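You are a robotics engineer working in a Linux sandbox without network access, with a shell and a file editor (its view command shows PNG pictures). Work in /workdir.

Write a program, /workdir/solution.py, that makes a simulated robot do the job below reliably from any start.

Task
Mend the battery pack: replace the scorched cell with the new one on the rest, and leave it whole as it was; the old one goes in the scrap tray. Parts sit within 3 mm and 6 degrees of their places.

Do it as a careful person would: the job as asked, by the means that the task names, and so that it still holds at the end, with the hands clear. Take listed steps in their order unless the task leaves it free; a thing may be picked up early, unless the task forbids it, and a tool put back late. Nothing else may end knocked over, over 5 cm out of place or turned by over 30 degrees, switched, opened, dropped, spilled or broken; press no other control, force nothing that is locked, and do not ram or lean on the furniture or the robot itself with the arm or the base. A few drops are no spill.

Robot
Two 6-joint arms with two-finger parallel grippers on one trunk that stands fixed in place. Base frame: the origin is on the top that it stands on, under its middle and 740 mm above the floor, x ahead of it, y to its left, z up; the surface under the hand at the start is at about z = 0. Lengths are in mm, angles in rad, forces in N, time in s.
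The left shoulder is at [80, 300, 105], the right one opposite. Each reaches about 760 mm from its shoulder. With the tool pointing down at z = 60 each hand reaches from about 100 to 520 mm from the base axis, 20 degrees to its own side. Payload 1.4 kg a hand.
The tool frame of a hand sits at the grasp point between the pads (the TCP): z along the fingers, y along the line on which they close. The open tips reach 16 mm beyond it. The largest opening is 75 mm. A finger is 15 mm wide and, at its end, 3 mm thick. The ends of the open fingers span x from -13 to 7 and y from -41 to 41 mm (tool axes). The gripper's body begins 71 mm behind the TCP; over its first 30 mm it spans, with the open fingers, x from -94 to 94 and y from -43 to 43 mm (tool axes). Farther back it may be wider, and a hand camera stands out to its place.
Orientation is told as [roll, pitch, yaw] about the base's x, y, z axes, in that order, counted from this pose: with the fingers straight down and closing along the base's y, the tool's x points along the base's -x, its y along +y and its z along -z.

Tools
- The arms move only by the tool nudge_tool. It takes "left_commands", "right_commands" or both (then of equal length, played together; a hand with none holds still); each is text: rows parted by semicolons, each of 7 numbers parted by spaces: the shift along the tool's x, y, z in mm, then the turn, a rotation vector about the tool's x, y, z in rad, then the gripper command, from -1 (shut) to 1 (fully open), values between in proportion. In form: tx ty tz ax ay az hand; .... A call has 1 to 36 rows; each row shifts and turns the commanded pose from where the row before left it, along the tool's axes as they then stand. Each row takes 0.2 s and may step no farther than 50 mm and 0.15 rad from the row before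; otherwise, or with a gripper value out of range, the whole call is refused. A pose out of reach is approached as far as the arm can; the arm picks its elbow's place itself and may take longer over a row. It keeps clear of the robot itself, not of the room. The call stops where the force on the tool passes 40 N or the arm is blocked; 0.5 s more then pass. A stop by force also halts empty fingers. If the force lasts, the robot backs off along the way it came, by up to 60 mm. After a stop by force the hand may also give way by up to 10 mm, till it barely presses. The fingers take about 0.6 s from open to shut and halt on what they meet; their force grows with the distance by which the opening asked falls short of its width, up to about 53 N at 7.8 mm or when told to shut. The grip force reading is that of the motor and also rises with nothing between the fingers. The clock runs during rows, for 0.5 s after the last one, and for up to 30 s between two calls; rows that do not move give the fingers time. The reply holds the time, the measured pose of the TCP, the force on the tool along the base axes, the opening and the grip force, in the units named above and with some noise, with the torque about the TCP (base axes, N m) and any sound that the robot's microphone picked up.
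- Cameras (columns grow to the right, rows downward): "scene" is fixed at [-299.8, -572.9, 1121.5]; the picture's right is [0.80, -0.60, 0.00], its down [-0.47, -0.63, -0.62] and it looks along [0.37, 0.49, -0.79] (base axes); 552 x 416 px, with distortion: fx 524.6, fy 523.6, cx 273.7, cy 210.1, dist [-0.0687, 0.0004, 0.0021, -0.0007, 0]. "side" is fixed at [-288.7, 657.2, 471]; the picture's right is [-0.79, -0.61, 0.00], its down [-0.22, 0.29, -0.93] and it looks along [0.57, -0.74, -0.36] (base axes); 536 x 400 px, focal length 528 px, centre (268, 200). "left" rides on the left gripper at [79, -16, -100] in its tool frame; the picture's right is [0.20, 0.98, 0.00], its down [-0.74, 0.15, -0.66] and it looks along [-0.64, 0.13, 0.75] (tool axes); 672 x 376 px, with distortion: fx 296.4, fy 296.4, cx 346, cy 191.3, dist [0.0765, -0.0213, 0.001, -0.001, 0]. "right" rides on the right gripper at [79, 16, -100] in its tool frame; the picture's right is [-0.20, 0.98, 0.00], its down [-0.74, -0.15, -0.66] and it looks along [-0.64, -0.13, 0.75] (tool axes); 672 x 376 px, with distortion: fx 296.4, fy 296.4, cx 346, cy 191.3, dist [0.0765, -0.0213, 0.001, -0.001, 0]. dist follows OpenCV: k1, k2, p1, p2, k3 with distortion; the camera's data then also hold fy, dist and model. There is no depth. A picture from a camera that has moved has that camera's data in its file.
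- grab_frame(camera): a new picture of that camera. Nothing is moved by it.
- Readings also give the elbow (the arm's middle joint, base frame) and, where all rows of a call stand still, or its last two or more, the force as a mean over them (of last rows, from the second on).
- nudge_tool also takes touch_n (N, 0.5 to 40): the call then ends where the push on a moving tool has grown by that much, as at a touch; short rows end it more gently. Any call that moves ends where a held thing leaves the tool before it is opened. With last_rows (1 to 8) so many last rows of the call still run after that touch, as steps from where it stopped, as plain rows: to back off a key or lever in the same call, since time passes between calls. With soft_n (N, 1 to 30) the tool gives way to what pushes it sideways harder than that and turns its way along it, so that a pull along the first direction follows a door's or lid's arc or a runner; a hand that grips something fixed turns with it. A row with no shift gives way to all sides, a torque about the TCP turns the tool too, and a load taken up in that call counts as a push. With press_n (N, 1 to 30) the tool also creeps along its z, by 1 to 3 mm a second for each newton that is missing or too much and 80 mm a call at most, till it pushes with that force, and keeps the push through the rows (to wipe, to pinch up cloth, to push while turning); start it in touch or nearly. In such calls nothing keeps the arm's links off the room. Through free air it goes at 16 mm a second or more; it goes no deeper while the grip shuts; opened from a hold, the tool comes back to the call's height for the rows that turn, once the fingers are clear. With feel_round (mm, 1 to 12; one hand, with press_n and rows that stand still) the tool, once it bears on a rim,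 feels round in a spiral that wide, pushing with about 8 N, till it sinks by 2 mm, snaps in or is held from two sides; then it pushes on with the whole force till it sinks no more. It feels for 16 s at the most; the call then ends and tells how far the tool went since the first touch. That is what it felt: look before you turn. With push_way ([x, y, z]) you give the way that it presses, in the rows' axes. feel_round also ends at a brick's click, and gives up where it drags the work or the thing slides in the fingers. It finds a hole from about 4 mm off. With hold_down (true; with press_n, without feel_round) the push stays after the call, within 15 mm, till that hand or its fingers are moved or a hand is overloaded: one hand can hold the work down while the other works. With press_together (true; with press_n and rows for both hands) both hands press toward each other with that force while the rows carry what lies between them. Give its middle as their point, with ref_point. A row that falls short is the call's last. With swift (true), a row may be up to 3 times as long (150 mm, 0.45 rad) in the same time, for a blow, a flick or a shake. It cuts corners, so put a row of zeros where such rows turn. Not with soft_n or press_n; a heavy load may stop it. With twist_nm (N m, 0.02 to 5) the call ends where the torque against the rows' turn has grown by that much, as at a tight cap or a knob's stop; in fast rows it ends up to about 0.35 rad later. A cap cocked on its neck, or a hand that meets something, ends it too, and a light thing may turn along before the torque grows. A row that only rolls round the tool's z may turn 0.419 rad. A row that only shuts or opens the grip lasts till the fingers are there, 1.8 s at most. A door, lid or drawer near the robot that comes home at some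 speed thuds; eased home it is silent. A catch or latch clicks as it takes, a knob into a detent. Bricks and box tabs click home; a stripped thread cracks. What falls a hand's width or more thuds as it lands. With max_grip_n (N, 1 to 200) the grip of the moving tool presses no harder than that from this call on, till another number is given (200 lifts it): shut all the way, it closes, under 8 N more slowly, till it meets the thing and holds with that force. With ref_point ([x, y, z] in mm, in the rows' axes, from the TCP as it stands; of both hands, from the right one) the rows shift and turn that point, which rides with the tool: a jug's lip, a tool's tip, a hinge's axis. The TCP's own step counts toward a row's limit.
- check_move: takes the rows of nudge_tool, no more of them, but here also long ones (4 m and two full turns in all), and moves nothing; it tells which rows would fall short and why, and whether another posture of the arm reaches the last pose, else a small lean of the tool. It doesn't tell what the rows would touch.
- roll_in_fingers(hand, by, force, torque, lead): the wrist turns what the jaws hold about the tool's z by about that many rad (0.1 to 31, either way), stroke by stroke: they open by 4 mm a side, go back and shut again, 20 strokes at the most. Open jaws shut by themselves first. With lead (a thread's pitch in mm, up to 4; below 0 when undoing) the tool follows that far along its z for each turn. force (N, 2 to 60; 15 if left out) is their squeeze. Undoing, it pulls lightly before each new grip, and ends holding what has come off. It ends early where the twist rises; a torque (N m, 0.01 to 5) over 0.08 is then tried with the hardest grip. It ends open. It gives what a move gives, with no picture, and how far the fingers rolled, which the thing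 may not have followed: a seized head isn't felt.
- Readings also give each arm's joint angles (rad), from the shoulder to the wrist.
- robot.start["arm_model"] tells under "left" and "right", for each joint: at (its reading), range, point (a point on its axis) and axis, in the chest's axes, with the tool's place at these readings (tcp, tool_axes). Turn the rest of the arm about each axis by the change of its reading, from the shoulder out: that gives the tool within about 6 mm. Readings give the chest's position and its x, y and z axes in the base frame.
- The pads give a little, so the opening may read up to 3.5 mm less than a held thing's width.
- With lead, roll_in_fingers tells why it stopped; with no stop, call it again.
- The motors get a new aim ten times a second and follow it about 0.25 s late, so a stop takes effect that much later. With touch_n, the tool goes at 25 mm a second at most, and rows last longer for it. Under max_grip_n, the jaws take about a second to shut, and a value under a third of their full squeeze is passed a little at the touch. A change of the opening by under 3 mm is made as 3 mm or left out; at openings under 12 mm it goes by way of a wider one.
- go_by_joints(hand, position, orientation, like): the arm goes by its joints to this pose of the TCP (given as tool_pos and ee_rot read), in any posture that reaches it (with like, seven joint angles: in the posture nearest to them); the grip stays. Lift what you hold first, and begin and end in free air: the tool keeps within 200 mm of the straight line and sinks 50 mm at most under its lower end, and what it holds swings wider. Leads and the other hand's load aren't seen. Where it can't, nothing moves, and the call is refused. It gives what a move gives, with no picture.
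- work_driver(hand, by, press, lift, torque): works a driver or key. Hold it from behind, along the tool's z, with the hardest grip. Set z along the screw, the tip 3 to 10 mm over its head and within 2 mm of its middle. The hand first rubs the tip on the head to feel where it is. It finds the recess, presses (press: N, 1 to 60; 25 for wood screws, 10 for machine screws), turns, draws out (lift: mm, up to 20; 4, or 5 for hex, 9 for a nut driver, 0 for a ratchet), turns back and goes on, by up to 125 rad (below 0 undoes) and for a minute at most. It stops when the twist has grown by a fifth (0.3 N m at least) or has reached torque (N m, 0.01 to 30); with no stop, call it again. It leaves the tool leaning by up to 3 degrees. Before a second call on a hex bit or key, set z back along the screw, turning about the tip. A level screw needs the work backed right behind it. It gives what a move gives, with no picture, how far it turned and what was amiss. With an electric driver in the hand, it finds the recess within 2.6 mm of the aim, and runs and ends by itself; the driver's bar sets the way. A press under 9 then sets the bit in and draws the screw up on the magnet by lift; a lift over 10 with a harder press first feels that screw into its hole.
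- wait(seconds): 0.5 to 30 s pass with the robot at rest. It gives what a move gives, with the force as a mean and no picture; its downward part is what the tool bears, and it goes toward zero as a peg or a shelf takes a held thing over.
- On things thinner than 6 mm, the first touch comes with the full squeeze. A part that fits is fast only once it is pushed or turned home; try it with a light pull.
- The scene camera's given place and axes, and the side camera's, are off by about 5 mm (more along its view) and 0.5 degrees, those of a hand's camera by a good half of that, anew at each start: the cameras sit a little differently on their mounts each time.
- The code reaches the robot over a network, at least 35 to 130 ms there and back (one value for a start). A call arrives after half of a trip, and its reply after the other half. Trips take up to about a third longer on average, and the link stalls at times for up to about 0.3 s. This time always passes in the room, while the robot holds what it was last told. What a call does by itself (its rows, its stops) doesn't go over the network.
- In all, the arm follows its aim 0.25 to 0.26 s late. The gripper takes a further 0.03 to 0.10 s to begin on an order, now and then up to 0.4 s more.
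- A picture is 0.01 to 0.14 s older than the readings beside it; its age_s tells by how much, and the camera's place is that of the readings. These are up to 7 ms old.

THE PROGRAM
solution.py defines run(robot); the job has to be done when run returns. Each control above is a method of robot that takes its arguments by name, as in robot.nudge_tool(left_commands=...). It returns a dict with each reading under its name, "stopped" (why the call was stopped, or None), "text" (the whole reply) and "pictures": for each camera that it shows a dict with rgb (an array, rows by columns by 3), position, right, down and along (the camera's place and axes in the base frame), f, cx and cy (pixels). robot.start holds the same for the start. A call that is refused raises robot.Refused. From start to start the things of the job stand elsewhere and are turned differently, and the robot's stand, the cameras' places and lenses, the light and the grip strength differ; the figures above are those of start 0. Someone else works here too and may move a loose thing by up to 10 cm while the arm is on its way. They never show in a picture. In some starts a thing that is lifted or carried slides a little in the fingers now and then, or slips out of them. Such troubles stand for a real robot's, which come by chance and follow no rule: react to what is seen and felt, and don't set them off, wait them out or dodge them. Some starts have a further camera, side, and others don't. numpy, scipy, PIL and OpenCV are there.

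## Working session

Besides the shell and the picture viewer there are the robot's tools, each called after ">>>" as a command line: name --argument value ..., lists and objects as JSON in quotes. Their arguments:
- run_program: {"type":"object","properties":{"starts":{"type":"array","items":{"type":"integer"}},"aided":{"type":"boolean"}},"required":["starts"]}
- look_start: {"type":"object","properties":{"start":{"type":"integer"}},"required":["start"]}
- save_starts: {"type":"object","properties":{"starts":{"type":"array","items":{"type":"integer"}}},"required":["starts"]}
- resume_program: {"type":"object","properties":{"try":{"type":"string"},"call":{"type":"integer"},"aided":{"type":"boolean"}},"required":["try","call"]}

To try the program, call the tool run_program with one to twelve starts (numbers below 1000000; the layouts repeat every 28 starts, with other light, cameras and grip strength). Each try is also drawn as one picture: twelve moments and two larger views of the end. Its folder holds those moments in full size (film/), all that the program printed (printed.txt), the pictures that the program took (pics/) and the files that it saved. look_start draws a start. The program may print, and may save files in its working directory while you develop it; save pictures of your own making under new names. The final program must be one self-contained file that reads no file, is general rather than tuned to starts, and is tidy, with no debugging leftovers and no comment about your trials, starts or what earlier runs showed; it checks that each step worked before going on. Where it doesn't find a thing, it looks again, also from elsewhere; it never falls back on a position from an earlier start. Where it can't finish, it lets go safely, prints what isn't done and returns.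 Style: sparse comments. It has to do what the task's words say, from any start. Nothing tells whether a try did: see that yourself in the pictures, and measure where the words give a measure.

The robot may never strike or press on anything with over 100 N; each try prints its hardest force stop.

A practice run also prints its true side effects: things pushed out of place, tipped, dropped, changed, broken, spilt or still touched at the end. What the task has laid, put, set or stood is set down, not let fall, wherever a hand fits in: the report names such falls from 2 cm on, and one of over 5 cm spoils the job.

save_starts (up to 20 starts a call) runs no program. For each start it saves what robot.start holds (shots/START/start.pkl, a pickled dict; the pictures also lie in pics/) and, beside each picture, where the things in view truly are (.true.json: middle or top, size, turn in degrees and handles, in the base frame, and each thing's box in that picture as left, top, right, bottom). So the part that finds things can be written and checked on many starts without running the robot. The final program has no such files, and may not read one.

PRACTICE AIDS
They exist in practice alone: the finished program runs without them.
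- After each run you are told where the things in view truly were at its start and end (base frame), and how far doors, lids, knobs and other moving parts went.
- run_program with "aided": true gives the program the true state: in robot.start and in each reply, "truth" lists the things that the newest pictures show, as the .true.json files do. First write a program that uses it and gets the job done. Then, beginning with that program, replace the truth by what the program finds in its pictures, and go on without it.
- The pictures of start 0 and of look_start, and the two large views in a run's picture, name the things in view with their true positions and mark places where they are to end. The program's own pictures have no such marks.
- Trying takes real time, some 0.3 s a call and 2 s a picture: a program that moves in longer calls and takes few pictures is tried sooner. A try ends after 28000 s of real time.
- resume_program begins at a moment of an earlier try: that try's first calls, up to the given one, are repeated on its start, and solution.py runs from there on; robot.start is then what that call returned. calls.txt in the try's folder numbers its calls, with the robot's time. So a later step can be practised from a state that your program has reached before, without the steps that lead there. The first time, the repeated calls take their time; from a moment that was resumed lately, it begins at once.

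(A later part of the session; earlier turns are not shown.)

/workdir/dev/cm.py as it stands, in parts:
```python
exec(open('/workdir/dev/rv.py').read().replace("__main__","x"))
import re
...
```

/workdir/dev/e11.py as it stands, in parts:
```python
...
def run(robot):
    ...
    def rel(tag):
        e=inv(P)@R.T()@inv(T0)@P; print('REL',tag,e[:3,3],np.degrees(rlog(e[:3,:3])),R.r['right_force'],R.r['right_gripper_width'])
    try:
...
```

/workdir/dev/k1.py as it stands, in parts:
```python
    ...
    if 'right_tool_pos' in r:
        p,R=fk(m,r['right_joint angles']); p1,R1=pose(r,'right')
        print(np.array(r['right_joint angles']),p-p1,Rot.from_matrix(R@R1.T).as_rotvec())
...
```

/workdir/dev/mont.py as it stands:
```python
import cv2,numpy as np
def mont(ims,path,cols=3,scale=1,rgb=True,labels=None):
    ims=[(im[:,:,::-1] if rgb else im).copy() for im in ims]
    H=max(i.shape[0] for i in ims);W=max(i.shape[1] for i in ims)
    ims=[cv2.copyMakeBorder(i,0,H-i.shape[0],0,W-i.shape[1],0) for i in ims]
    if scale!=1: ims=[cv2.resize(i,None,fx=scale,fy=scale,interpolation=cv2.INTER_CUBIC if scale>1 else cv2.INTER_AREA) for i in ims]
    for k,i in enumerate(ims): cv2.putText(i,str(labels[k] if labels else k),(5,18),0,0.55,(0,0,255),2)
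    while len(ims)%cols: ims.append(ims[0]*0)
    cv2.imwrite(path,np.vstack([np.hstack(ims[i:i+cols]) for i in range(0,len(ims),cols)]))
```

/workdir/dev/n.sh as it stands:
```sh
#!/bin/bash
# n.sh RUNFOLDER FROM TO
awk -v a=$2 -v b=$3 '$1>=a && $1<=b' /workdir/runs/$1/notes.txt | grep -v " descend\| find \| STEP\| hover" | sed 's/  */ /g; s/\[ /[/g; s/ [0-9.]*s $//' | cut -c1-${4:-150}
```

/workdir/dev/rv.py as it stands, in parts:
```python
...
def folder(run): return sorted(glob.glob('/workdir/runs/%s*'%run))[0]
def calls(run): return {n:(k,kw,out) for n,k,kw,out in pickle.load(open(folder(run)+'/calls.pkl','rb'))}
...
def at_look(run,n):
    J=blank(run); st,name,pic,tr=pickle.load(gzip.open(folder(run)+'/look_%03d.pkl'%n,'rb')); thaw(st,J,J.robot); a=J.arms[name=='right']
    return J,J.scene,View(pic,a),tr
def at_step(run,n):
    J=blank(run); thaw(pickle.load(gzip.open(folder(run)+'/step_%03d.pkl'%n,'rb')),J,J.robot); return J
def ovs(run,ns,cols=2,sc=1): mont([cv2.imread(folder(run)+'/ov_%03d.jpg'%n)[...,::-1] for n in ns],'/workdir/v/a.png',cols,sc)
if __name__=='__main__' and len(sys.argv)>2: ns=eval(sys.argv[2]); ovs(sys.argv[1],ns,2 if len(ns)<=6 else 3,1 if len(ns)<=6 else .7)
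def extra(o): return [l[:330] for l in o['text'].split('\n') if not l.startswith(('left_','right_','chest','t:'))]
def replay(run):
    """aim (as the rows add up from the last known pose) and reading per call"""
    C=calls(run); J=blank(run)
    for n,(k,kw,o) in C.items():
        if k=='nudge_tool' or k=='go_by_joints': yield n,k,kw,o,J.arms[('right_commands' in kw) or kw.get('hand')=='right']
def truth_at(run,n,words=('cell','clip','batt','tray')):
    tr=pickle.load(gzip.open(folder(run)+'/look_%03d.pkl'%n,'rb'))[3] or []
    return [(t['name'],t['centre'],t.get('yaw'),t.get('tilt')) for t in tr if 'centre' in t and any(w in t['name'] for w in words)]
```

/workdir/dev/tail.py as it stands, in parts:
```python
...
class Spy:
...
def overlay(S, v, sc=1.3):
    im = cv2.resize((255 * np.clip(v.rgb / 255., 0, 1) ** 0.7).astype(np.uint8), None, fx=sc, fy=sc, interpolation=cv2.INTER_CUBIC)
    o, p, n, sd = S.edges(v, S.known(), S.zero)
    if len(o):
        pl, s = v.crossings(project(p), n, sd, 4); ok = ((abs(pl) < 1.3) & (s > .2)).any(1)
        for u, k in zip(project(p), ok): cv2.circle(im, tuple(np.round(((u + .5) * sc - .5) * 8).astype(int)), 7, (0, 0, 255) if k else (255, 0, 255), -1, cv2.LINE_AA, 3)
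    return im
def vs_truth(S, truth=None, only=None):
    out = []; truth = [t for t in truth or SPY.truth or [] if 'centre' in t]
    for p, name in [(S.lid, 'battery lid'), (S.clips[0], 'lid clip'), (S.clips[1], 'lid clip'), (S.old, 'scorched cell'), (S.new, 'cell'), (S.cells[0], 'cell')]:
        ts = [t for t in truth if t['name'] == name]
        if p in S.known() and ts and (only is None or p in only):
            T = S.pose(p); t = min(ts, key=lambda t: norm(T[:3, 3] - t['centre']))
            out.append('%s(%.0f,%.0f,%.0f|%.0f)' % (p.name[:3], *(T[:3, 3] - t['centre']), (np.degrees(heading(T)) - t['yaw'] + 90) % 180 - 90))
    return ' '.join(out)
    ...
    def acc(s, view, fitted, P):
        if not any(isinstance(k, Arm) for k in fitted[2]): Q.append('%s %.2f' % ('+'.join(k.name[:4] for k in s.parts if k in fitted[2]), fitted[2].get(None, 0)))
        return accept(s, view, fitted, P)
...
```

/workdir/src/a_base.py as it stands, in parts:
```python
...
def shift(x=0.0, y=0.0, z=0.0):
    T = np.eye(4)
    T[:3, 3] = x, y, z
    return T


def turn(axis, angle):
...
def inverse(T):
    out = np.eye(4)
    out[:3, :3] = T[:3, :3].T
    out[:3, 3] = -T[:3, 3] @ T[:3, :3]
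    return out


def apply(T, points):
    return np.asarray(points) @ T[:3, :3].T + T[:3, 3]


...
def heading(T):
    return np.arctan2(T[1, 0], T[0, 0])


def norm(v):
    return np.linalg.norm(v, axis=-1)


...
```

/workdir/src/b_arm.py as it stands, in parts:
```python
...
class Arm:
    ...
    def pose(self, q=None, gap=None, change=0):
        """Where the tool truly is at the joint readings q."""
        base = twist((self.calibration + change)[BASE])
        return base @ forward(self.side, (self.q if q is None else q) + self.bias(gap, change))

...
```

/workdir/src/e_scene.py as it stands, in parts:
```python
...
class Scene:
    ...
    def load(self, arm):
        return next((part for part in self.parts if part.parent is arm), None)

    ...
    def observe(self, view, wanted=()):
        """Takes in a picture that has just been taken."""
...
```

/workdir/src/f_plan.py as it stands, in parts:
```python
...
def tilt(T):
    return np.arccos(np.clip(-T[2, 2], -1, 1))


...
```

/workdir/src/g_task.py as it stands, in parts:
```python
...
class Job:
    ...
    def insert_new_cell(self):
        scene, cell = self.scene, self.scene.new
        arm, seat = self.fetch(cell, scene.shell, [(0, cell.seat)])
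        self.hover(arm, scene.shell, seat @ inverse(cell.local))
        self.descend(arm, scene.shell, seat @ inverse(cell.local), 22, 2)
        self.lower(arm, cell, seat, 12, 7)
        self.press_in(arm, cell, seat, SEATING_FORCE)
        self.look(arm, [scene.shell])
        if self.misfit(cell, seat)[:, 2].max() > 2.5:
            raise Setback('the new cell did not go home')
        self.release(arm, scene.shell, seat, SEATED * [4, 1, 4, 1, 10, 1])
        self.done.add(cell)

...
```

View /workdir/v/a.png

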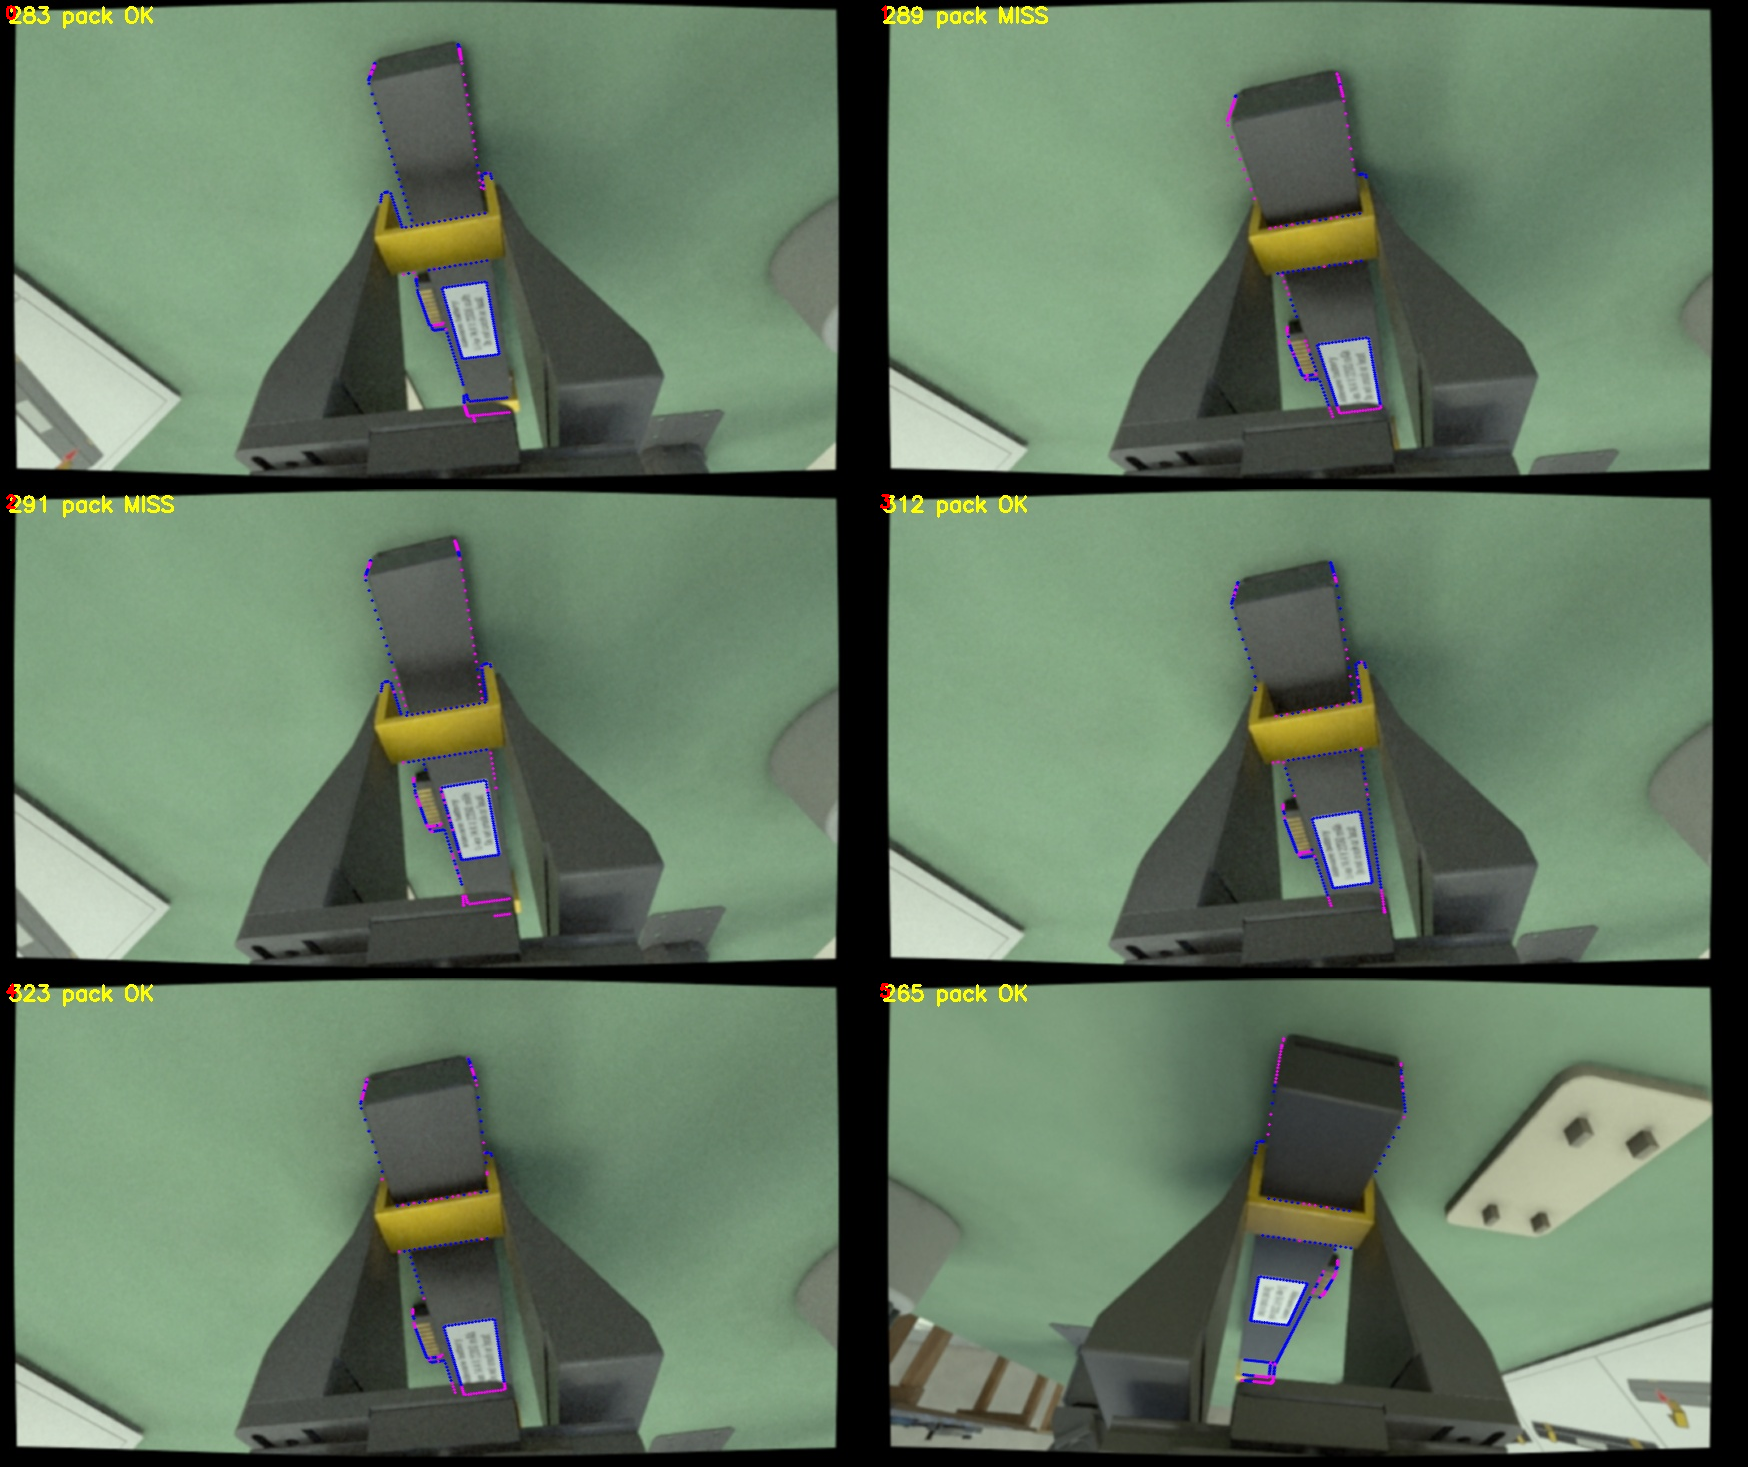

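```bash
cd /workdir && cat > dev/acc.py <<'E'
# local replays: error of (tool or held part) relative to the pack, against the truth
exec(open('/workdir/dev/rv.py').read().replace("__main__","x"))
import re
def looks(run): return sorted(int(re.findall(r'look_(\d+)',f)[0]) for f in glob.glob(folder(run)+'/look_*.pkl'))
def true_pose(t): return shift(*t['centre'])@turn(Z,np.radians(t['yaw']))
def rel_err(S,tr,part):
    tr=[t for t in tr or [] if 'centre' in t]
    name={'lid':'battery lid','clip':'lid clip','new cell':'cell','scorched cell':'scorched cell'}[part.name]
    ts=[t for t in tr if t['name']==name]; sh=[t for t in tr if t['name']=='battery shell']
    if not ts or not sh: return None
    P=S.pose(S.shell); T=S.pose(part)
    d=np.array(sh[0]['centre'])-apply(P,[0,6.8*S.plug.local[1,1] if S.plug.local is not None else 0,8])
    t=min(ts,key=lambda t:norm(T[:3,3]+d-t['centre']))
    # the truth in the pack's frame
    yaw=np.radians(sh[0]['yaw']); yaw+=np.pi*np.round((heading(P)-yaw)/np.pi)
    R=turn(Z,yaw); true=apply(inverse(R),np.array(t['centre'])-sh[0]['centre'])+[0,6.8*(S.plug.local[1,1] if S.plug.local is not None else 0),8]
    est=apply(inverse(P),T[:3,3])
    return est-true,true,t.get('tilt')
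def sequences(run):
    seq=[];cur=None
    for n in looks(run):
        J,S,v,tr=at_look(run,n); p=S.load(v.arm)
        if p and p is not S.shell and p is not S.old and S.new.seat is not None and (p is S.new or S.new in J.done):
            key=(p.slot.start,v.arm.name)
            if cur!=key: seq.append([]);cur=key
            seq[-1].append(n)
        else: cur=None
    return seq
def local(run,ns,show=True):
    out=[]
    for i,n in enumerate(ns):
        J1,S1,v1,tr=at_look(run,n)
        if i==0: J,S=J1,S1
        else:
            for a,b in zip(J.arms,J1.arms): a.q,a.gap,a.width=b.q,b.gap,b.width
        arm=J.arms[v1.arm.name=='right']; v1.arm=arm
        S.observe(v1,[S.shell]); p=S.load(arm); r=rel_err(S,tr,p)
        if show and r: print(run,n,p.name,'seen',int(S.shell.seen is v1),int(p.seen is v1),'err',r[0].round(1),'true',r[1].round(0),r[2])
        out.append((n,r,S,v1))
        if show==2: cv2.imwrite('/workdir/v/o_%d.jpg'%n,overlay(S,v1)[...,::-1])
    return out
if __name__=='__main__':
    for run in sys.argv[1:]:
        for ns in sequences(run): local(run,ns[:6])
E
python3 dev/acc.py 029_start1 030_start2 030_start4 030_start8 030_start3 2>&1 | cut -c1-130
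```

```text
029_start1 182 new cell seen 1 1 err [ 2.8 -0.  -2.3] true [36.  0. 59.] 7
029_start1 184 new cell seen 1 1 err [ 1.9 -0.2 -2.4] true [26. -5. 29.] 9
029_start1 198 new cell seen 1 1 err [ 3.   0.  -3.6] true [34.  0. 12.] 6
029_start1 214 lid seen 1 1 err [ 0.4  0.3 -0.2] true [ 0. 48. 50.] 0
029_start1 230 lid seen 1 1 err [1.2 0.  0.4] true [-1. -0. 18.] 0
029_start1 233 lid seen 1 1 err [ 0.9  0.3 -0.4] true [-2. 45. 51.] 1
029_start1 242 lid seen 1 1 err [-0.  -0.2  0.2] true [ 0. -0. 15.] 1
029_start1 256 clip seen 1 1 err [-0.9  1.1 -0.5] true [-105.   -3.   60.] 1
029_start1 263 clip seen 1 1 err [-0.9  1.2  0. ] true [-102.   -1.   24.] 0
029_start1 283 clip seen 1 1 err [-0.5 -0.5 -1.6] true [103.  -3.  59.] 0
029_start1 288 clip seen 0 1 err [-0.1  0.1 -1.7] true [104.  -0.  22.] 1
029_start1 291 clip seen 1 1 err [-0.6 -0.8 -2.2] true [103.   2.  60.] 1
029_start1 296 clip seen 1 1 err [-0.8 -0.5 -2.6] true [105.   1.  27.] 1
030_start2 188 new cell seen 1 1 err [ 6.5  0.4 -4.4] true [34.  1. 61.] 2
030_start2 190 new cell seen 1 1 err [ 7.   0.4 -4.6] true [22. -5. 32.] 5
030_start2 204 new cell seen 1 0 err [ 7.   1.1 -6. ] true [30.  1. 20.] 16
030_start2 217 lid seen 1 1 err [-0.4  0.5  0.5] true [ 0. 45. 51.] 0
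030_start2 228 lid seen 1 1 err [ 0.2 -0.6  0.5] true [-0. -0. 20.] 1
030_start2 231 lid seen 1 1 err [-0.6 -0.1  1. ] true [ 3. 45. 50.] 2
030_start2 240 lid seen 1 1 err [-0.3 -1.1  0.4] true [-0.  1. 16.] 2
030_start2 253 clip seen 1 1 err [ 0.  -0.9  0.1] true [-105.    2.   62.] 0
030_start2 265 clip seen 1 1 err [ 0.3 -1.1 -0.3] true [-104.    1.   23.] 1
030_start2 283 clip seen 1 1 err [-0.1  0.2 -1.6] true [105.  -1.  61.] 0
030_start2 289 clip seen 0 1 err [-0.7  0.2 -2.1] true [105.  -1.  25.] 1
030_start2 291 clip seen 0 1 err [-0.7 -0.7 -2.3] true [105.  -0.  56.] 2
030_start2 294 clip seen 1 1 err [-1.  -0.1 -2.8] true [106.  -0.  60.] 2
030_start2 299 clip seen 0 1 err [-0.8  1.  -2.7] true [105.  -0.  27.] 2
030_start2 301 clip seen 1 1 err [-0.6  1.1 -2.4] true [104.  -1.  60.] 2
```

```bash
cd /workdir && python3 - <<'E'
exec(open('/workdir/dev/rv.py').read().replace("__main__","x"))
ims=[]
for run,n in [('030_start2',183),('030_start2',188),('030_start2',190),('030_start2',204),('029_start1',182),('029_start1',198)]:
    im=cv2.imread(folder(run)+'/ov_%03d.jpg'%n)[...,::-1]
    ims.append(cv2.resize(im[40:400,260:640],None,fx=1.6,fy=1.6,interpolation=cv2.INTER_CUBIC))
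    J,S,v,tr=at_look(run,n)
    print(run,n,[t for t in truth_at(run,n,('cell',)) if t[1][2]>13 or n==183], S.pose(S.new)[:3,3].round(1), S.new.local[:3,3].round(1), np.degrees(tilt(v.arm.pose())).round(1), v.arm.pose()[:3,3].round(1))
mont(ims,'/workdir/v/a.png',3,1)
E
```

```text
030_start2 183 [('cell', [232.0, 96.0, 12.0], -90.0, 0), ('cell', [231.0, 27.0, 12.0], -90.0, 0), ('cell', [323.0, 219.0, 9.0], 2.0, 0), ('cell', [230.0, -111.0, 12.0], -90.0, 0), ('scorched cell', [393.0, -378.0, 13.0], -121.0, 0)] [323.  218.9   8.9] [323.  218.9   8.9] 1.3 [322.3 218.8  43.8]
030_start2 188 [('cell', [231.0, -41.0, 61.0], -90.0, 2)] [228.4 -41.7  60.5] [-1.8  0.  11.7] 0.4 [228.3 -39.8  72.2]
030_start2 190 [('cell', [225.0, -29.0, 32.0], -92.0, 5)] [223.8 -38.2  29. ] [-8.1  1.2 14. ] 3.5 [223.2 -29.3  42.5]
030_start2 204 [('cell', [232.0, -37.0, 20.0], -91.0, 16)] [231.  -44.1  13.2] [-7.8  1.4 14.5] 5.0 [229.7 -35.   27. ]
029_start1 182 [('cell', [313.0, -24.0, 59.0], -91.0, 7)] [312.9 -21.2  61. ] [-1.4  0.  11.2] 7.6 [312.8 -21.2  72.4]
029_start1 198 [] [314.9 -22.9   7.2] [-5.1  1.  13.8] 5.3 [314.  -19.1  21.4]
```

View /workdir/v/a.png

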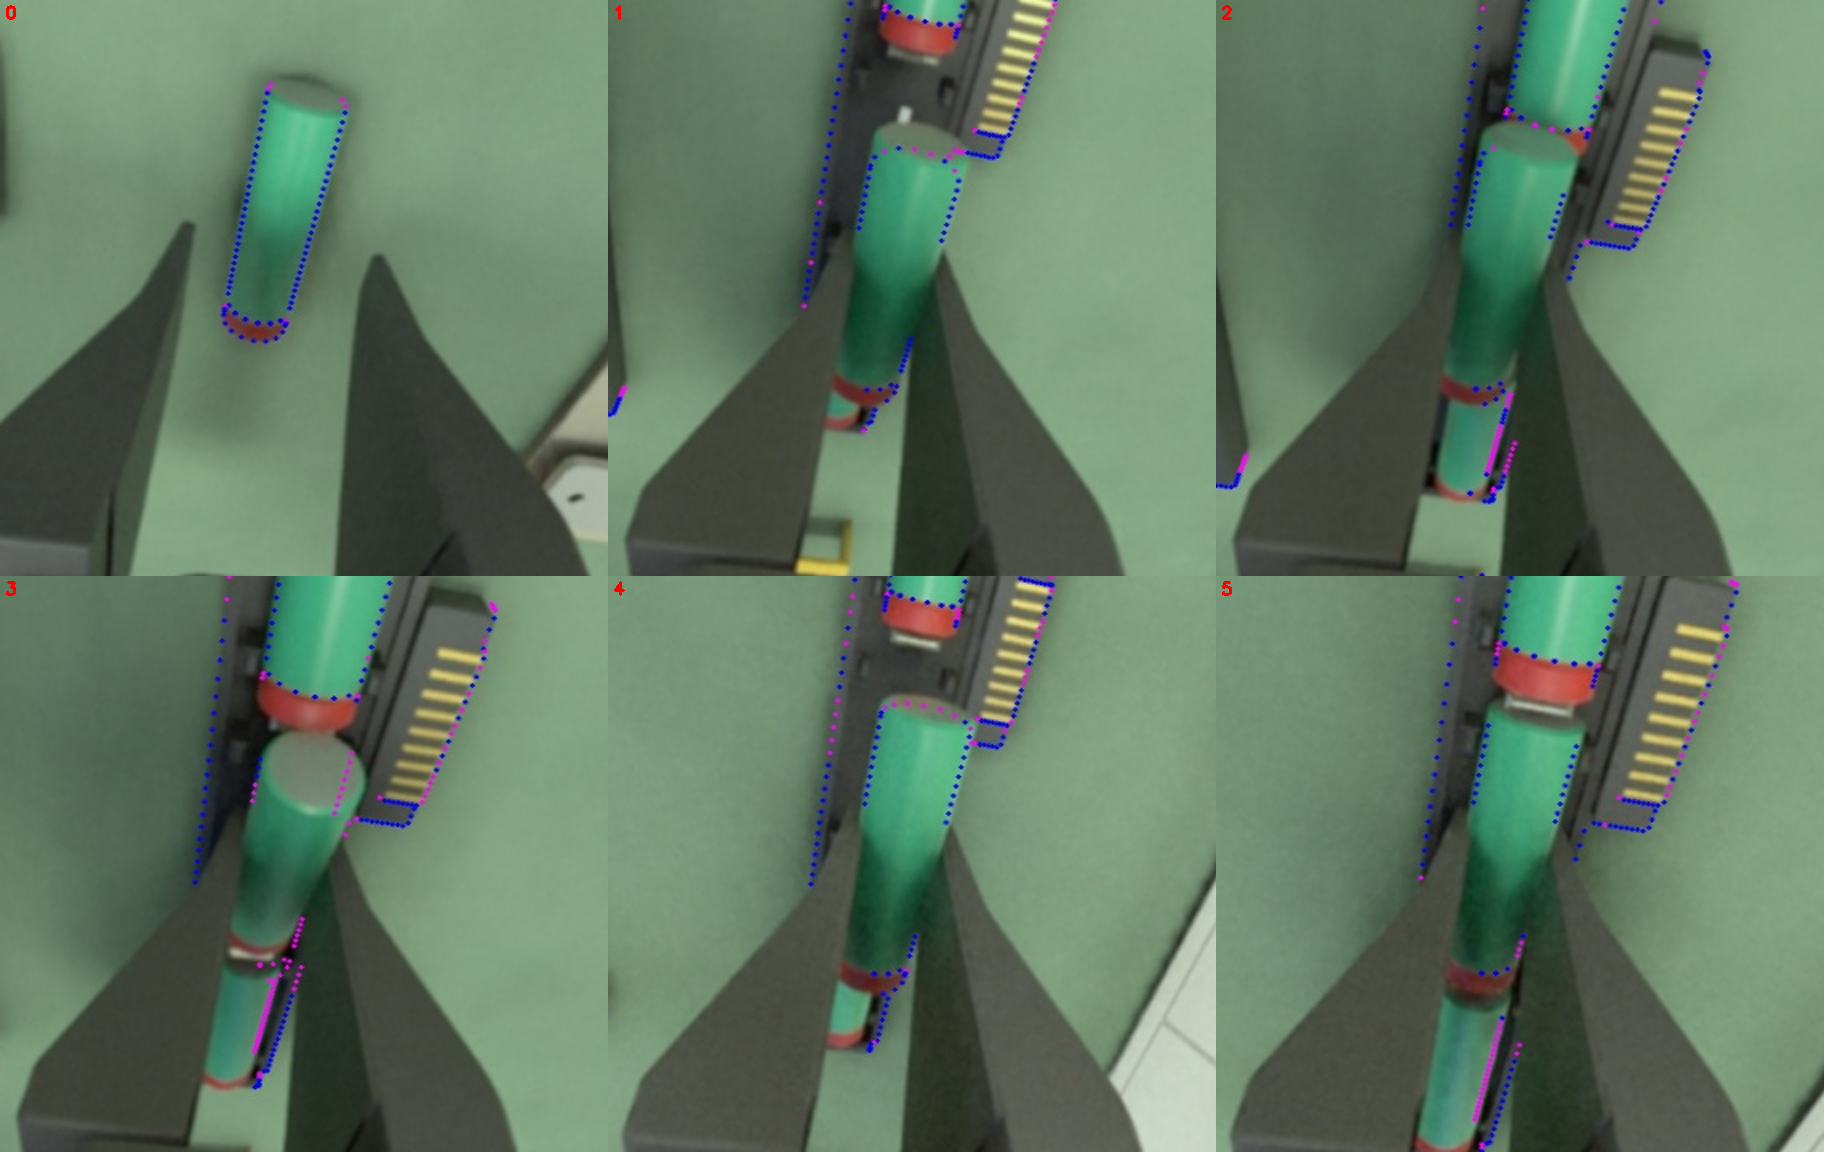

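```bash
cd /workdir && python3 - <<'E'
import re
s=open('dev/acc.py').read()
s=s.replace("'true',r[1].round(0),r[2])","'true',r[1].round(0),r[2],'hand',p.local[:3,3].round(1),np.degrees(np.arcsin(p.local[2,0])).round(1))")
s=s.replace("        S.observe(v1,[S.shell]);","        if i==0 and show: print('   at grasp',S.load(arm).local[:3,3].round(1),np.degrees(np.arcsin(S.load(arm).local[2,0])).round(1))\n        S.observe(v1,[S.shell]);").replace("ns[:6]","ns[:12]")
open('dev/acc.py','w').write(s)
E
python3 dev/acc.py 029_start1 030_start2 2>&1 | cut -c4-130 | grep -v " lid "
```

```text
at grasp [-1.4  0.  11.2] -8.3
_start1 182 new cell seen 1 1 err [ 2.8 -0.  -2.3] true [36.  0. 59.] 7 hand [-5.3  0.9 13.6] -5.2
_start1 184 new cell seen 1 1 err [ 1.9 -0.2 -2.4] true [26. -5. 29.] 9 hand [-5.1  1.  13.8] -5.7
_start1 198 new cell seen 1 1 err [ 3.   0.  -3.6] true [34.  0. 12.] 6 hand [-4.9  0.9 13.4] -5.0
at grasp [-2.5  0.  14.5] -7.6
at grasp [-2.2  0.   9.6] 16.2
_start1 256 clip seen 1 1 err [-0.9  1.1 -0.5] true [-105.   -3.   60.] 1 hand [-2.2  0.5  9.8] 16.4
_start1 263 clip seen 1 1 err [-0.9  1.2  0. ] true [-102.   -1.   24.] 0 hand [-2.2  0.6  9.8] 15.9
at grasp [-1.7 -0.   8.3] -0.2
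_start1 283 clip seen 1 1 err [-0.5 -0.5 -1.6] true [103.  -3.  59.] 0 hand [-3.2 -0.7  9.2] 0.8
_start1 288 clip seen 0 1 err [-0.1  0.1 -1.7] true [104.  -0.  22.] 1 hand [-3.8 -0.5 10.1] 0.7
_start1 291 clip seen 1 1 err [-0.6 -0.8 -2.2] true [103.   2.  60.] 1 hand [-3.6 -0.8  9.8] 0.5
_start1 296 clip seen 1 1 err [-0.8 -0.5 -2.6] true [105.   1.  27.] 1 hand [-3.3 -0.5  9.7] -0.1
at grasp [-1.8  0.  11.7] -0.0
_start2 188 new cell seen 1 1 err [ 6.5  0.4 -4.4] true [34.  1. 61.] 2 hand [-8.1  1.2 14. ] 5.4
_start2 190 new cell seen 1 1 err [ 7.   0.4 -4.6] true [22. -5. 32.] 5 hand [-7.8  1.4 14.5] 4.5
_start2 204 new cell seen 1 0 err [ 7.   1.1 -6. ] true [30.  1. 20.] 16 hand [-7.8  1.4 14.6] 4.5
at grasp [-1.1  0.  15.3] 0.6
at grasp [-0.9  0.   8.8] 16.2
_start2 253 clip seen 1 1 err [ 0.  -0.9  0.1] true [-105.    2.   62.] 0 hand [-0.9  0.4  8. ] 16.5
_start2 265 clip seen 1 1 err [ 0.3 -1.1 -0.3] true [-104.    1.   23.] 1 hand [-1.7  0.4  8.7] 15.5
at grasp [-1.6 -0.   7.8] 0.0
_start2 283 clip seen 1 1 err [-0.1  0.2 -1.6] true [105.  -1.  61.] 0 hand [-2.4 -0.5  9. ] 0.1
_start2 289 clip seen 0 1 err [-0.7  0.2 -2.1] true [105.  -1.  25.] 1 hand [-2.9 -0.3  9.4] 0.5
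_start2 291 clip seen 0 1 err [-0.7 -0.7 -2.3] true [105.  -0.  56.] 2 hand [-3.4 -0.7 10. ] 0.8
_start2 294 clip seen 1 1 err [-1.  -0.1 -2.8] true [106.  -0.  60.] 2 hand [-3.2 -0.6  9.9] 0.3
_start2 299 clip seen 0 1 err [-0.8  1.  -2.7] true [105.  -0.  27.] 2 hand [-3.  -0.7 10. ] -0.3
_start2 301 clip seen 1 1 err [-0.6  1.1 -2.4] true [104.  -1.  60.] 2 hand [-3.2 -0.6 10. ] 0.1
_start2 303 clip seen 1 1 err [-0.9  0.5 -2.9] true [104.  -1.  62.] 2 hand [-3.1 -0.4 10. ] 0.2
_start2 308 clip seen 0 1 err [-0.3  1.9 -3.3] true [105.  -1.  27.] 2 hand [-3.  -0.6  9.9] -0.1
_start2 310 clip seen 1 1 err [-0.9  1.2 -3.1] true [104.  -0.  62.] 2 hand [-3.4 -0.7 10.3] -0.2
_start2 312 clip seen 1 1 err [-1.7  0.9 -3.5] true [109.  -3.  38.] 3 hand [-3.1 -0.6 10.1] -0.4
_start2 315 clip seen 1 1 err [-1.2  0.9 -2.5] true [105.   1.  63.] 2 hand [-3.2 -0.5 10. ] 0.1
_start2 323 clip seen 0 1 err [-1.2  1.  -2.9] true [107.  -1.  24.] 2 hand [-3.7 -0.5 10.5] 0.7
```

```bash
cd /workdir && grep -n "SETBACK" runs/030_start3/notes.txt | cut -c1-110; dev/n.sh 030_start3 140 215 170
```

```text
43: 49 125.5 SETBACK the fingers missed the pack
96: 97 205.0 SETBACK the left hand was held up
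112:109 221.3 SETBACK the holding fingers slid off
115:110 222.9 SETBACK the left hand was held up
129:120 235.9 SETBACK the holding fingers slid off
132:121 236.6 SETBACK the left hand was held up
236:250 446.7 SETBACK the fingers did not get round the scorched cell
249:262 462.0 SETBACK the fingers did not get round the scorched cell
279:294 518.5 SETBACK the new cell has moved
291:301 526.7 SETBACK the new cell has moved
142 266.7 settle False [-1.4 -0. -0.9] [0. 0. 0.2]
144 269.8 settle True [-0.3 -0.3 -0.8] [-0.4 0.1 0. ]
145 271.6 grip r 0 40.0
146 272.9 push r 7 [250.7 -282.2 23.5] F [2. -2. -6.] other z 17.9 [0. 0. 29.]
147 274.1 push r 11 [250.3 -282. 23.8] F [0. -2. -9.] other z 17.9 [0. 0. 29.]
148 275.3 push r 15 [249.8 -281.7 24.3] F [-1. 0. -14.] other z 18.0 [1. 0. 29.]
149 276.6 ! nudge_tool None pop 
149 276.6 push r 19 [256. -261.7 65.3] F [0. 0. -3.] other z 17.9 [1. -0. 29.]
151 279.4 push l 0 [254.3 -164.8 29.3] F [-3. 7. 1.] other z 71.4 [0. 1. -3.]
152 281.1 grip l 56 56.1
154 283.1 look l pack OK [-3.4 3. 0.6] [0.1 -0.1 -0.1] lid 0.88; scra 0.96; clip 1.00
154 283.1 park clip
155 288.3 lay_down right . T(250,-410,13|-91,t0)
157 291.1 look r clip OK [-0. -0.1 0.1] [-0. -0. 0.4] clip 0.98; lid 1.00
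158 293.5 settle True [0.1 -1.8 -1.2] [0.3 -0.6 -0.1]
159 295.3 release right . T(249,-412,13|-90,t0) .
161 298.0 grip r 54 54.2
163 300.2 look r clip OK [-0.2 0.5 3.2] [-0.2 0. -1.3] clip 0.82
163 300.2 pick lid
163 300.2 close_on right lid T(2,-0,14|-0,t0) 56
166 311.4 look r pack OK [-2.3 3.2 -0.7] [0.4 0.2 0.1] lid 0.98; clip 1.00
168 313.9 look r pack OK [-0.4 -0. -0.8] [-0. -0. -0.] lid 0.98; clip 0.96
173 319.4 settle False [-2.1 3.5 -0.6] [0.5 -0.5 -0.9]
177 324.4 settle False [-2.8 2.5 -0.2] [0.5 -0.5 -0.8]
178 326.0 grip r 0 33.2
179 328.1 park lid
179 328.1 lay_down right . T(350,-210,10|-90,t0)
181 330.5 look r lid OK [-1.5 0.6 -0.5] [-0.1 0.3 -0.2] lid 0.69; scra 0.69; new 0.67; clip 1.00
185 336.0 settle False [-0.6 1.7 -1.3] [0.6 0.1 -0.6]
186 337.9 release right . T(344,-206,10|-89,t0) .
188 340.5 grip r 47 47.1
190 342.6 look r lid OK [0.6 -0.5 0.6] [-0.1 0.1 -0. ] pack 0.64; scra 0.79; new 0.74; lid 0.97; clip 1.00
190 342.6 inspect
192 345.0 look r pack OK [1.3 1.3 -0. ] [0. -0.4 0.3] pack 0.69; scra 0.93; lid 1.00; clip 0.97
195 354.7 look r pack OK [2.2 -0.8 -0.7] [-0.3 -0.3 -0.2] pack 1.00; scra 0.98; lid 0.94
197 357.4 look r pack MISS [-1.1 0.3 0.7] [-0. 0.4 0.2] lid 0.81; clip 0.94
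197 357.4 pull_out scorched cell . scrap tray .
197 357.4 hold_down right T(32,-2,35|-109,t29) 0
199 363.2 look r pack OK [-0.2 0.1 -0.7] [-0.2 0.2 -0.2] pack+cell+cell+cell+scor 0.95; scra 0.81; lid 0.78; clip 0.97
201 366.0 look r pack OK [-0.2 0.9 -0.4] [0.2 -0. 0.1] pack+cell+cell+cell+scor 0.84; lid 0.78
205 370.7 settle True [-0.1 -0.8 -0.6] [0.1 -0.4 -0.1]
207 374.4 push r -31 [239.9 -204.9 32.7] F [2. 0. 31.] other z 458.2 [-0. 0. 1.]
207 374.4 close_on left scorched cell T(7,-0,10|-0,t24) 30.8
209 378.9 look l pack OK [-0.5 -1.7 0.3] [-0.3 0.1 -0.1] pack+cell+cell+scor 0.67; scra 1.00; lid 1.00
211 381.5 look l pack OK [-0.1 0.6 0.2] [0.2 -0.1 -0. ] pack+cell+cell+scor 0.60; scra 0.91; lid 0.84; clip 1.00
214 385.0 settle True [0.6 -0.3 -0.2] [-0.3 -0.2 0.1]
```

```bash
cd /workdir && dev/n.sh 030_start3 28 52 170; echo ...; dev/n.sh 030_start3 216 310 170; python3 - <<'E'
exec(open('/workdir/dev/rv.py').read().replace("__main__","x"))
C=calls('030_start3')
for n in list(range(169,178)): o=C[n][2]; print(n,np.round(o['right_joint angles'],3),o['right_force'],[l[:100] for l in extra(o) if 'reach' in l])
E
```

```text
 28 86.3 settle True [0.3 0.8 -0.1] [0. 0.4 -0.1]
 30 89.1 settle True [0.5 0.2 0.1] [-0. 0.3 -0.2]
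 31 90.8 grip r 0 33.2
 32 92.8 lay_down right . T(250,-170,0|-90,t0)
 34 97.9 look r pack OK [0.9 0.6 -0.2] [-0.1 -0.2 -0.1] pack+lid+clip 0.79
 35 100.4 settle True [1.2 1.4 -0. ] [-0.1 -0.5 -0.1]
 36 102.2 release right . T(251,-169,0|-90,t0) .
 38 104.9 grip r 47 47.1
 40 106.9 look r pack OK [0.3 -0.8 0.6] [0. -0.2 0.2] lid+clip 0.97
 40 106.9 pull_out clip .
 40 106.9 hold_down right T(-1,-0,25|-0,t40) 56
 40 106.9 close_on right pack T(-1,-0,25|-0,t40) 56
 42 110.7 look r pack OK [-1.8 -0.1 0.2] [0.1 -0.3 -0. ] lid+clip 0.91
 44 113.6 look r pack OK [-0.3 0.5 1.6] [-0. 0.2 -0. ] lid+clip+clip 0.92; new 0.76
 44 113.6 settle True [-0.6 1. -0.9] [0. -0.3 0.3]
 48 119.3 settle False [-1.6 -0.3 -0.2] [-0.3 0. 0.1]
 49 125.5 grip r 0 45.6
 49 125.5 SETBACK the fingers missed the pack
 49 125.5 recover
 50 127.1 grip r 60 59.5
 51 129.5 pull_out clip .
 51 129.5 hold_down right T(-1,-0,25|-0,t40) 56
 51 129.5 close_on right pack T(-1,-0,25|-0,t40) 56
...
218 389.9 settle False [2.1 -1.7 1.4] [-0.3 -0.8 0. ]
219 391.6 grip l 0 16.7
220 392.9 push l 7 [251.8 -133.6 27.5] F [-2. 4. -6.] other z 18.2 [-2. 5. 19.]
221 394.1 push l 11 [251.6 -134. 28.4] F [0. 0. -8.] other z 17.9 [-2. 5. 20.]
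222 395.3 push l 15 [258.1 -155.2 69.6] F [1. -0. -2.] other z 16.4 [-1. 5. 20.]
224 398.2 push r 0 [215.8 -212.3 19. ] F [-0. -0. 7.] other z 70.8 [0. 1. -2.]
225 399.6 grip r 0 0.0
227 401.9 look r pack OK [0.3 -0. 0.3] [-0. 0.1 -0.1] pack+cell+cell+cell 0.77; scra 0.94; lid 0.83; clip 0.96
227 401.9 park scorched cell scrap tray .
228 406.8 lay_down left . T(170,-190,9|89,t0)
230 412.6 look l scorched cell OK [1.2 -0.3 0.2] [-0. -0.8 0.3] scor 0.66; pack+cell+cell 0.91; scra 0.97; lid 0.67
231 415.2 settle True [0.8 0.8 -1.6] [-0.2 0.6 -0.2]
232 417.1 release left . T(170,-189,9|89,t0) .
234 419.8 grip l 31 30.7
236 422.0 look l scorched cell OK [1. -0. 2.2] [0. -1.4 0.2] pack+cell+cell 0.74; scra 0.97; scor 0.85; lid 0.75; clip 1.00
236 422.0 pick scorched cell scrap tray .
237 427.7 close_on right scorched cell T(-0,0,12|180,t8) 39.8
239 433.5 look r scorched cell OK [-1.4 -3.3 -1.3] [-0.7 0.6 0.1] pack+cell+cell 0.83; scor 0.76; lid 0.84; clip 1.00
241 436.1 look r scorched cell OK [1. 0.7 0.5] [0.3 -0. 0.1] pack+cell+cell 0.92; scor 0.66; lid 0.93; clip 0.62
246 441.8 settle False [-2.1 2.7 0.1] [0.5 -0. -1.1]
250 446.7 settle False [-3.2 2.5 -0.5] [0.4 -0.3 -1.4]
250 446.7 SETBACK the fingers did not get round the scorched cell
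250 446.7 recover
251 449.0 pick scorched cell scrap tray .
251 449.0 close_on right scorched cell T(-4,-3,11|178,t19) 39.8
253 451.2 look r scorched cell OK [-0.8 3.5 0.7] [0.5 0.5 -0.3] pack+cell+cell 0.86; scor 0.70; new 0.61; lid 1.00; clip 1.00
255 453.6 look r scorched cell OK [0.9 -0.5 0.1] [-0.2 -0.1 0.1] pack+cell+cell 0.91; scor 0.83; lid 1.00; clip 1.00
258 457.0 settle True [-0.5 0.9 0.2] [0.5 0.1 -0.3]
262 462.0 settle False [-6.7 -0.1 3. ] [-1.2 0.5 -0. ]
262 462.0 SETBACK the fingers did not get round the scorched cell
262 462.0 recover
263 464.2 pick scorched cell scrap tray .
263 464.2 close_on right scorched cell T(-2,0,12|180,t0) 39.8
265 466.7 look r scorched cell OK [1. -3. -0.1] [-0.5 -0.1 -0. ] pack+cell+cell 0.76; scor 0.82; new 0.61; lid 0.81; clip 1.00
267 469.4 look r scorched cell OK [0.2 -0.6 0.3] [-0.1 0.1 -0.1] cell+cell 0.83; scor 0.72; lid 1.00; clip 1.00
272 475.1 settle False [-1.1 1.8 -0.2] [0.6 -0.1 -1. ]
276 480.2 settle False [-1.5 2.6 1.4] [0.7 -0.5 -1.1]
277 482.0 grip r 0 16.7
278 484.1 lay_down right scrap tray T(0,0,13|180,t0)
280 491.6 look r scrap tray OK [-1.5 2.6 -0.1] [0.4 -0.1 -0.2] scor 0.79; scra 0.97; lid 0.91; clip 1.00
284 497.1 settle False [-1.5 1.9 -3. ] [-1.2 -0.4 -1. ]
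285 498.9 release right . T(475,-282,13|-66,t0) .
287 501.7 grip r 31 30.7
289 503.7 look r scorched cell OK [-2.3 0.3 8.1] [0.1 4.7 -0.3] scra 0.97; scor 0.58; lid 0.86; clip 1.00
289 503.7 pick new cell pack .
289 503.7 close_on right new cell T(0,-0,12|-0,t8) 39.8
292 515.9 look r new cell OK [-3.1 -3.7 -2.2] [-0.5 0.4 0.1] new 0.96
294 518.5 look r new cell OK [-1. 0.2 -0.4] [0.1 0.2 0.2] new 0.93
294 518.5 SETBACK the new cell has moved
294 518.5 recover
295 520.9 pick new cell pack .
295 520.9 close_on right new cell T(0,-0,12|-0,t8) 39.8
297 522.5 look r new cell OK [0.5 2.7 0.2] [0.4 -0. 0.1] new 0.96
299 524.3 look r new cell OK [0.5 -0.6 -0.3] [-0.1 -0. 0.1] new 0.95
301 526.7 look r new cell OK [-1.5 1.6 0.3] [0.3 0.4 0.1] new 0.95
301 526.7 SETBACK the new cell has moved
301 526.7 recover
169 [ 0.76 -0.04  0.    2.14  0.93  1.52 -0.84] [-0.8, -0.7, 1.2] []
170 [ 0.76 -0.04  0.    2.14  0.93  1.53 -0.84] [-0.8, 0.1, 1.1] []
171 [ 0.76 -0.04  0.    2.14  0.92  1.53 -0.84] [-1.2, 0.4, 0.4] []
172 [ 0.76 -0.04  0.    2.14  0.93  1.53 -0.84] [-0.5, -0.3, 2.0] []
173 [ 0.76 -0.04  0.    2.14  0.92  1.53 -0.84] [-0.5, -1.0, 2.0] []
174 [ 0.76 -0.    0.    2.21  0.84  1.53 -0.84] [0.1, -0.4, 2.0] []
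175 [ 0.76 -0.    0.    2.21  0.84  1.54 -0.83] [-0.7, 0.0, -0.8] []
176 [ 0.76 -0.01  0.    2.21  0.84  1.53 -0.84] [1.2, 2.4, -0.7] []
177 [ 0.76 -0.01  0.    2.21  0.83  1.53 -0.84] [-1.9, -1.4, -0.1] []
```

```bash
cd /workdir && python3 - <<'E'
exec(open('/workdir/dev/rv.py').read().replace("__main__","x"))
C=calls('030_start3')
for n,(k,kw,o) in C.items():
    if k=='go_by_joints' or o.get('stopped') or 'reach' in o['text'] or 'longer' in o['text']: print(n,k,kw.get('hand',list(kw)[0]),o.get('stopped'),[l[:250] for l in extra(o)][:3])
print([n for n in range(1,max(C)) if n not in C])
np.set_printoptions(precision=1,suppress=True,linewidth=200)
for n in [22,40,51,110,122,154,163,179,227,251,289]:
    try: J=at_step('030_start3',n)
    except Exception: continue
    a=J.arms[1]; print(n,a.in_step,(a.aim-a.q)*1e3,a.lead.ravel()*1e3)
E
```

```text
1 go_by_joints left None []
3 go_by_joints right None []
97 nudge_tool left_commands stopped in row 6 (left hand): the arm was blocked (hand on something outside); the commanded pose is now the measured one ["left joints allow a turn about the tool's z of: [1.571, -2.443]", 'stops so far: 1', 'stopped in row 6 (left hand): the arm was blocked (hand on something outside); the commanded pose is now the measured one']
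100 go_by_joints left None ['stops so far: 1']
110 nudge_tool left_commands stopped in row 4 (left hand): the arm was blocked (hand on something outside); the commanded pose is now the measured one ["left joints allow a turn about the tool's z of: [1.571, -2.618]", 'stops so far: 2', 'stopped in row 4 (left hand): the arm was blocked (hand on something outside); the commanded pose is now the measured one']
111 go_by_joints left None ['stops so far: 2']
121 nudge_tool left_commands stopped in row 1 (left hand): the arm was blocked (hand on something outside); the commanded pose is now the measured one ["left joints allow a turn about the tool's z of: [1.571, -2.443]", 'stops so far: 3', 'stopped in row 1 (left hand): the arm was blocked (hand on something outside); the commanded pose is now the measured one']
122 go_by_joints left None ['stops so far: 3']
[]
22 True [ -5.   -6.1 -15.8 -29.    6.5 -17.4] [  4.8  19.5  15.6  18.   22.5  12.1  -6.3 -12.1 -17.9 -20.4 -19.1 -16.1]
40 True [  2.6 -27.8 -21.4  21.   -0.3   2.2] [  7.3  17.1  17.5  18.4  21.   12.   -6.3 -13.6 -17.9 -16.6 -19.5 -12.4]
51 True [ -4.5 -16.7 -25.4  24.   15.2 -15.2] [  6.2  17.6  13.9  18.4  22.2   8.8  -8.3 -12.6 -17.9 -24.7 -20.  -17.2]
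122 True [ -6.9  -6.9   3.8 -18.2  -8.8   6.8] [  9.3  20.5  15.5  18.7  26.2   5.7  -8.5 -11.  -19.9 -27.7 -15.7 -23. ]
154 True [  5.7 -29.7 -31.1  11.1  10.5  10.5] [ 15.1  14.5   4.4  18.7  42.3  30.3  -5.5 -24.1 -36.1 -27.1 -10.2 -23. ]
163 True [ -5.8  20.4 -27.8  24.9   8.2  -5.1] [ 15.1  13.9   6.1  18.7  42.3  28.4  -6.  -24.1 -33.  -25.4  -6.6 -17.4]
179 True [-20.1 -18.7 -49.3  21.2   7.8  -1.3] [  9.8  26.6   1.7  17.9  42.3  28.4 -17.3 -16.8 -39.4 -20.5 -29.3 -19.5]
227 True [ -8.7 -15.9 -51.9  15.9 -14.1   3.4] [  2.2  23.1   0.1  17.3  32.6  20.3 -17.1 -13.9 -43.3 -19.3 -23.5 -13. ]
251 True [-22.4 -14.7 -40.1  23.6   2.8  -3.9] [  0.9  23.7   2.   18.   32.6  20.3 -17.5 -14.8 -41.2 -24.4 -34.7 -28.8]
289 True [ -5.9 -21.8 -84.   42.7  -8.    8.8] [  0.2  32.2   0.1  25.4  20.3  18.2 -17.5  -3.2 -45.4 -22.4 -35.4 -23.4]
```

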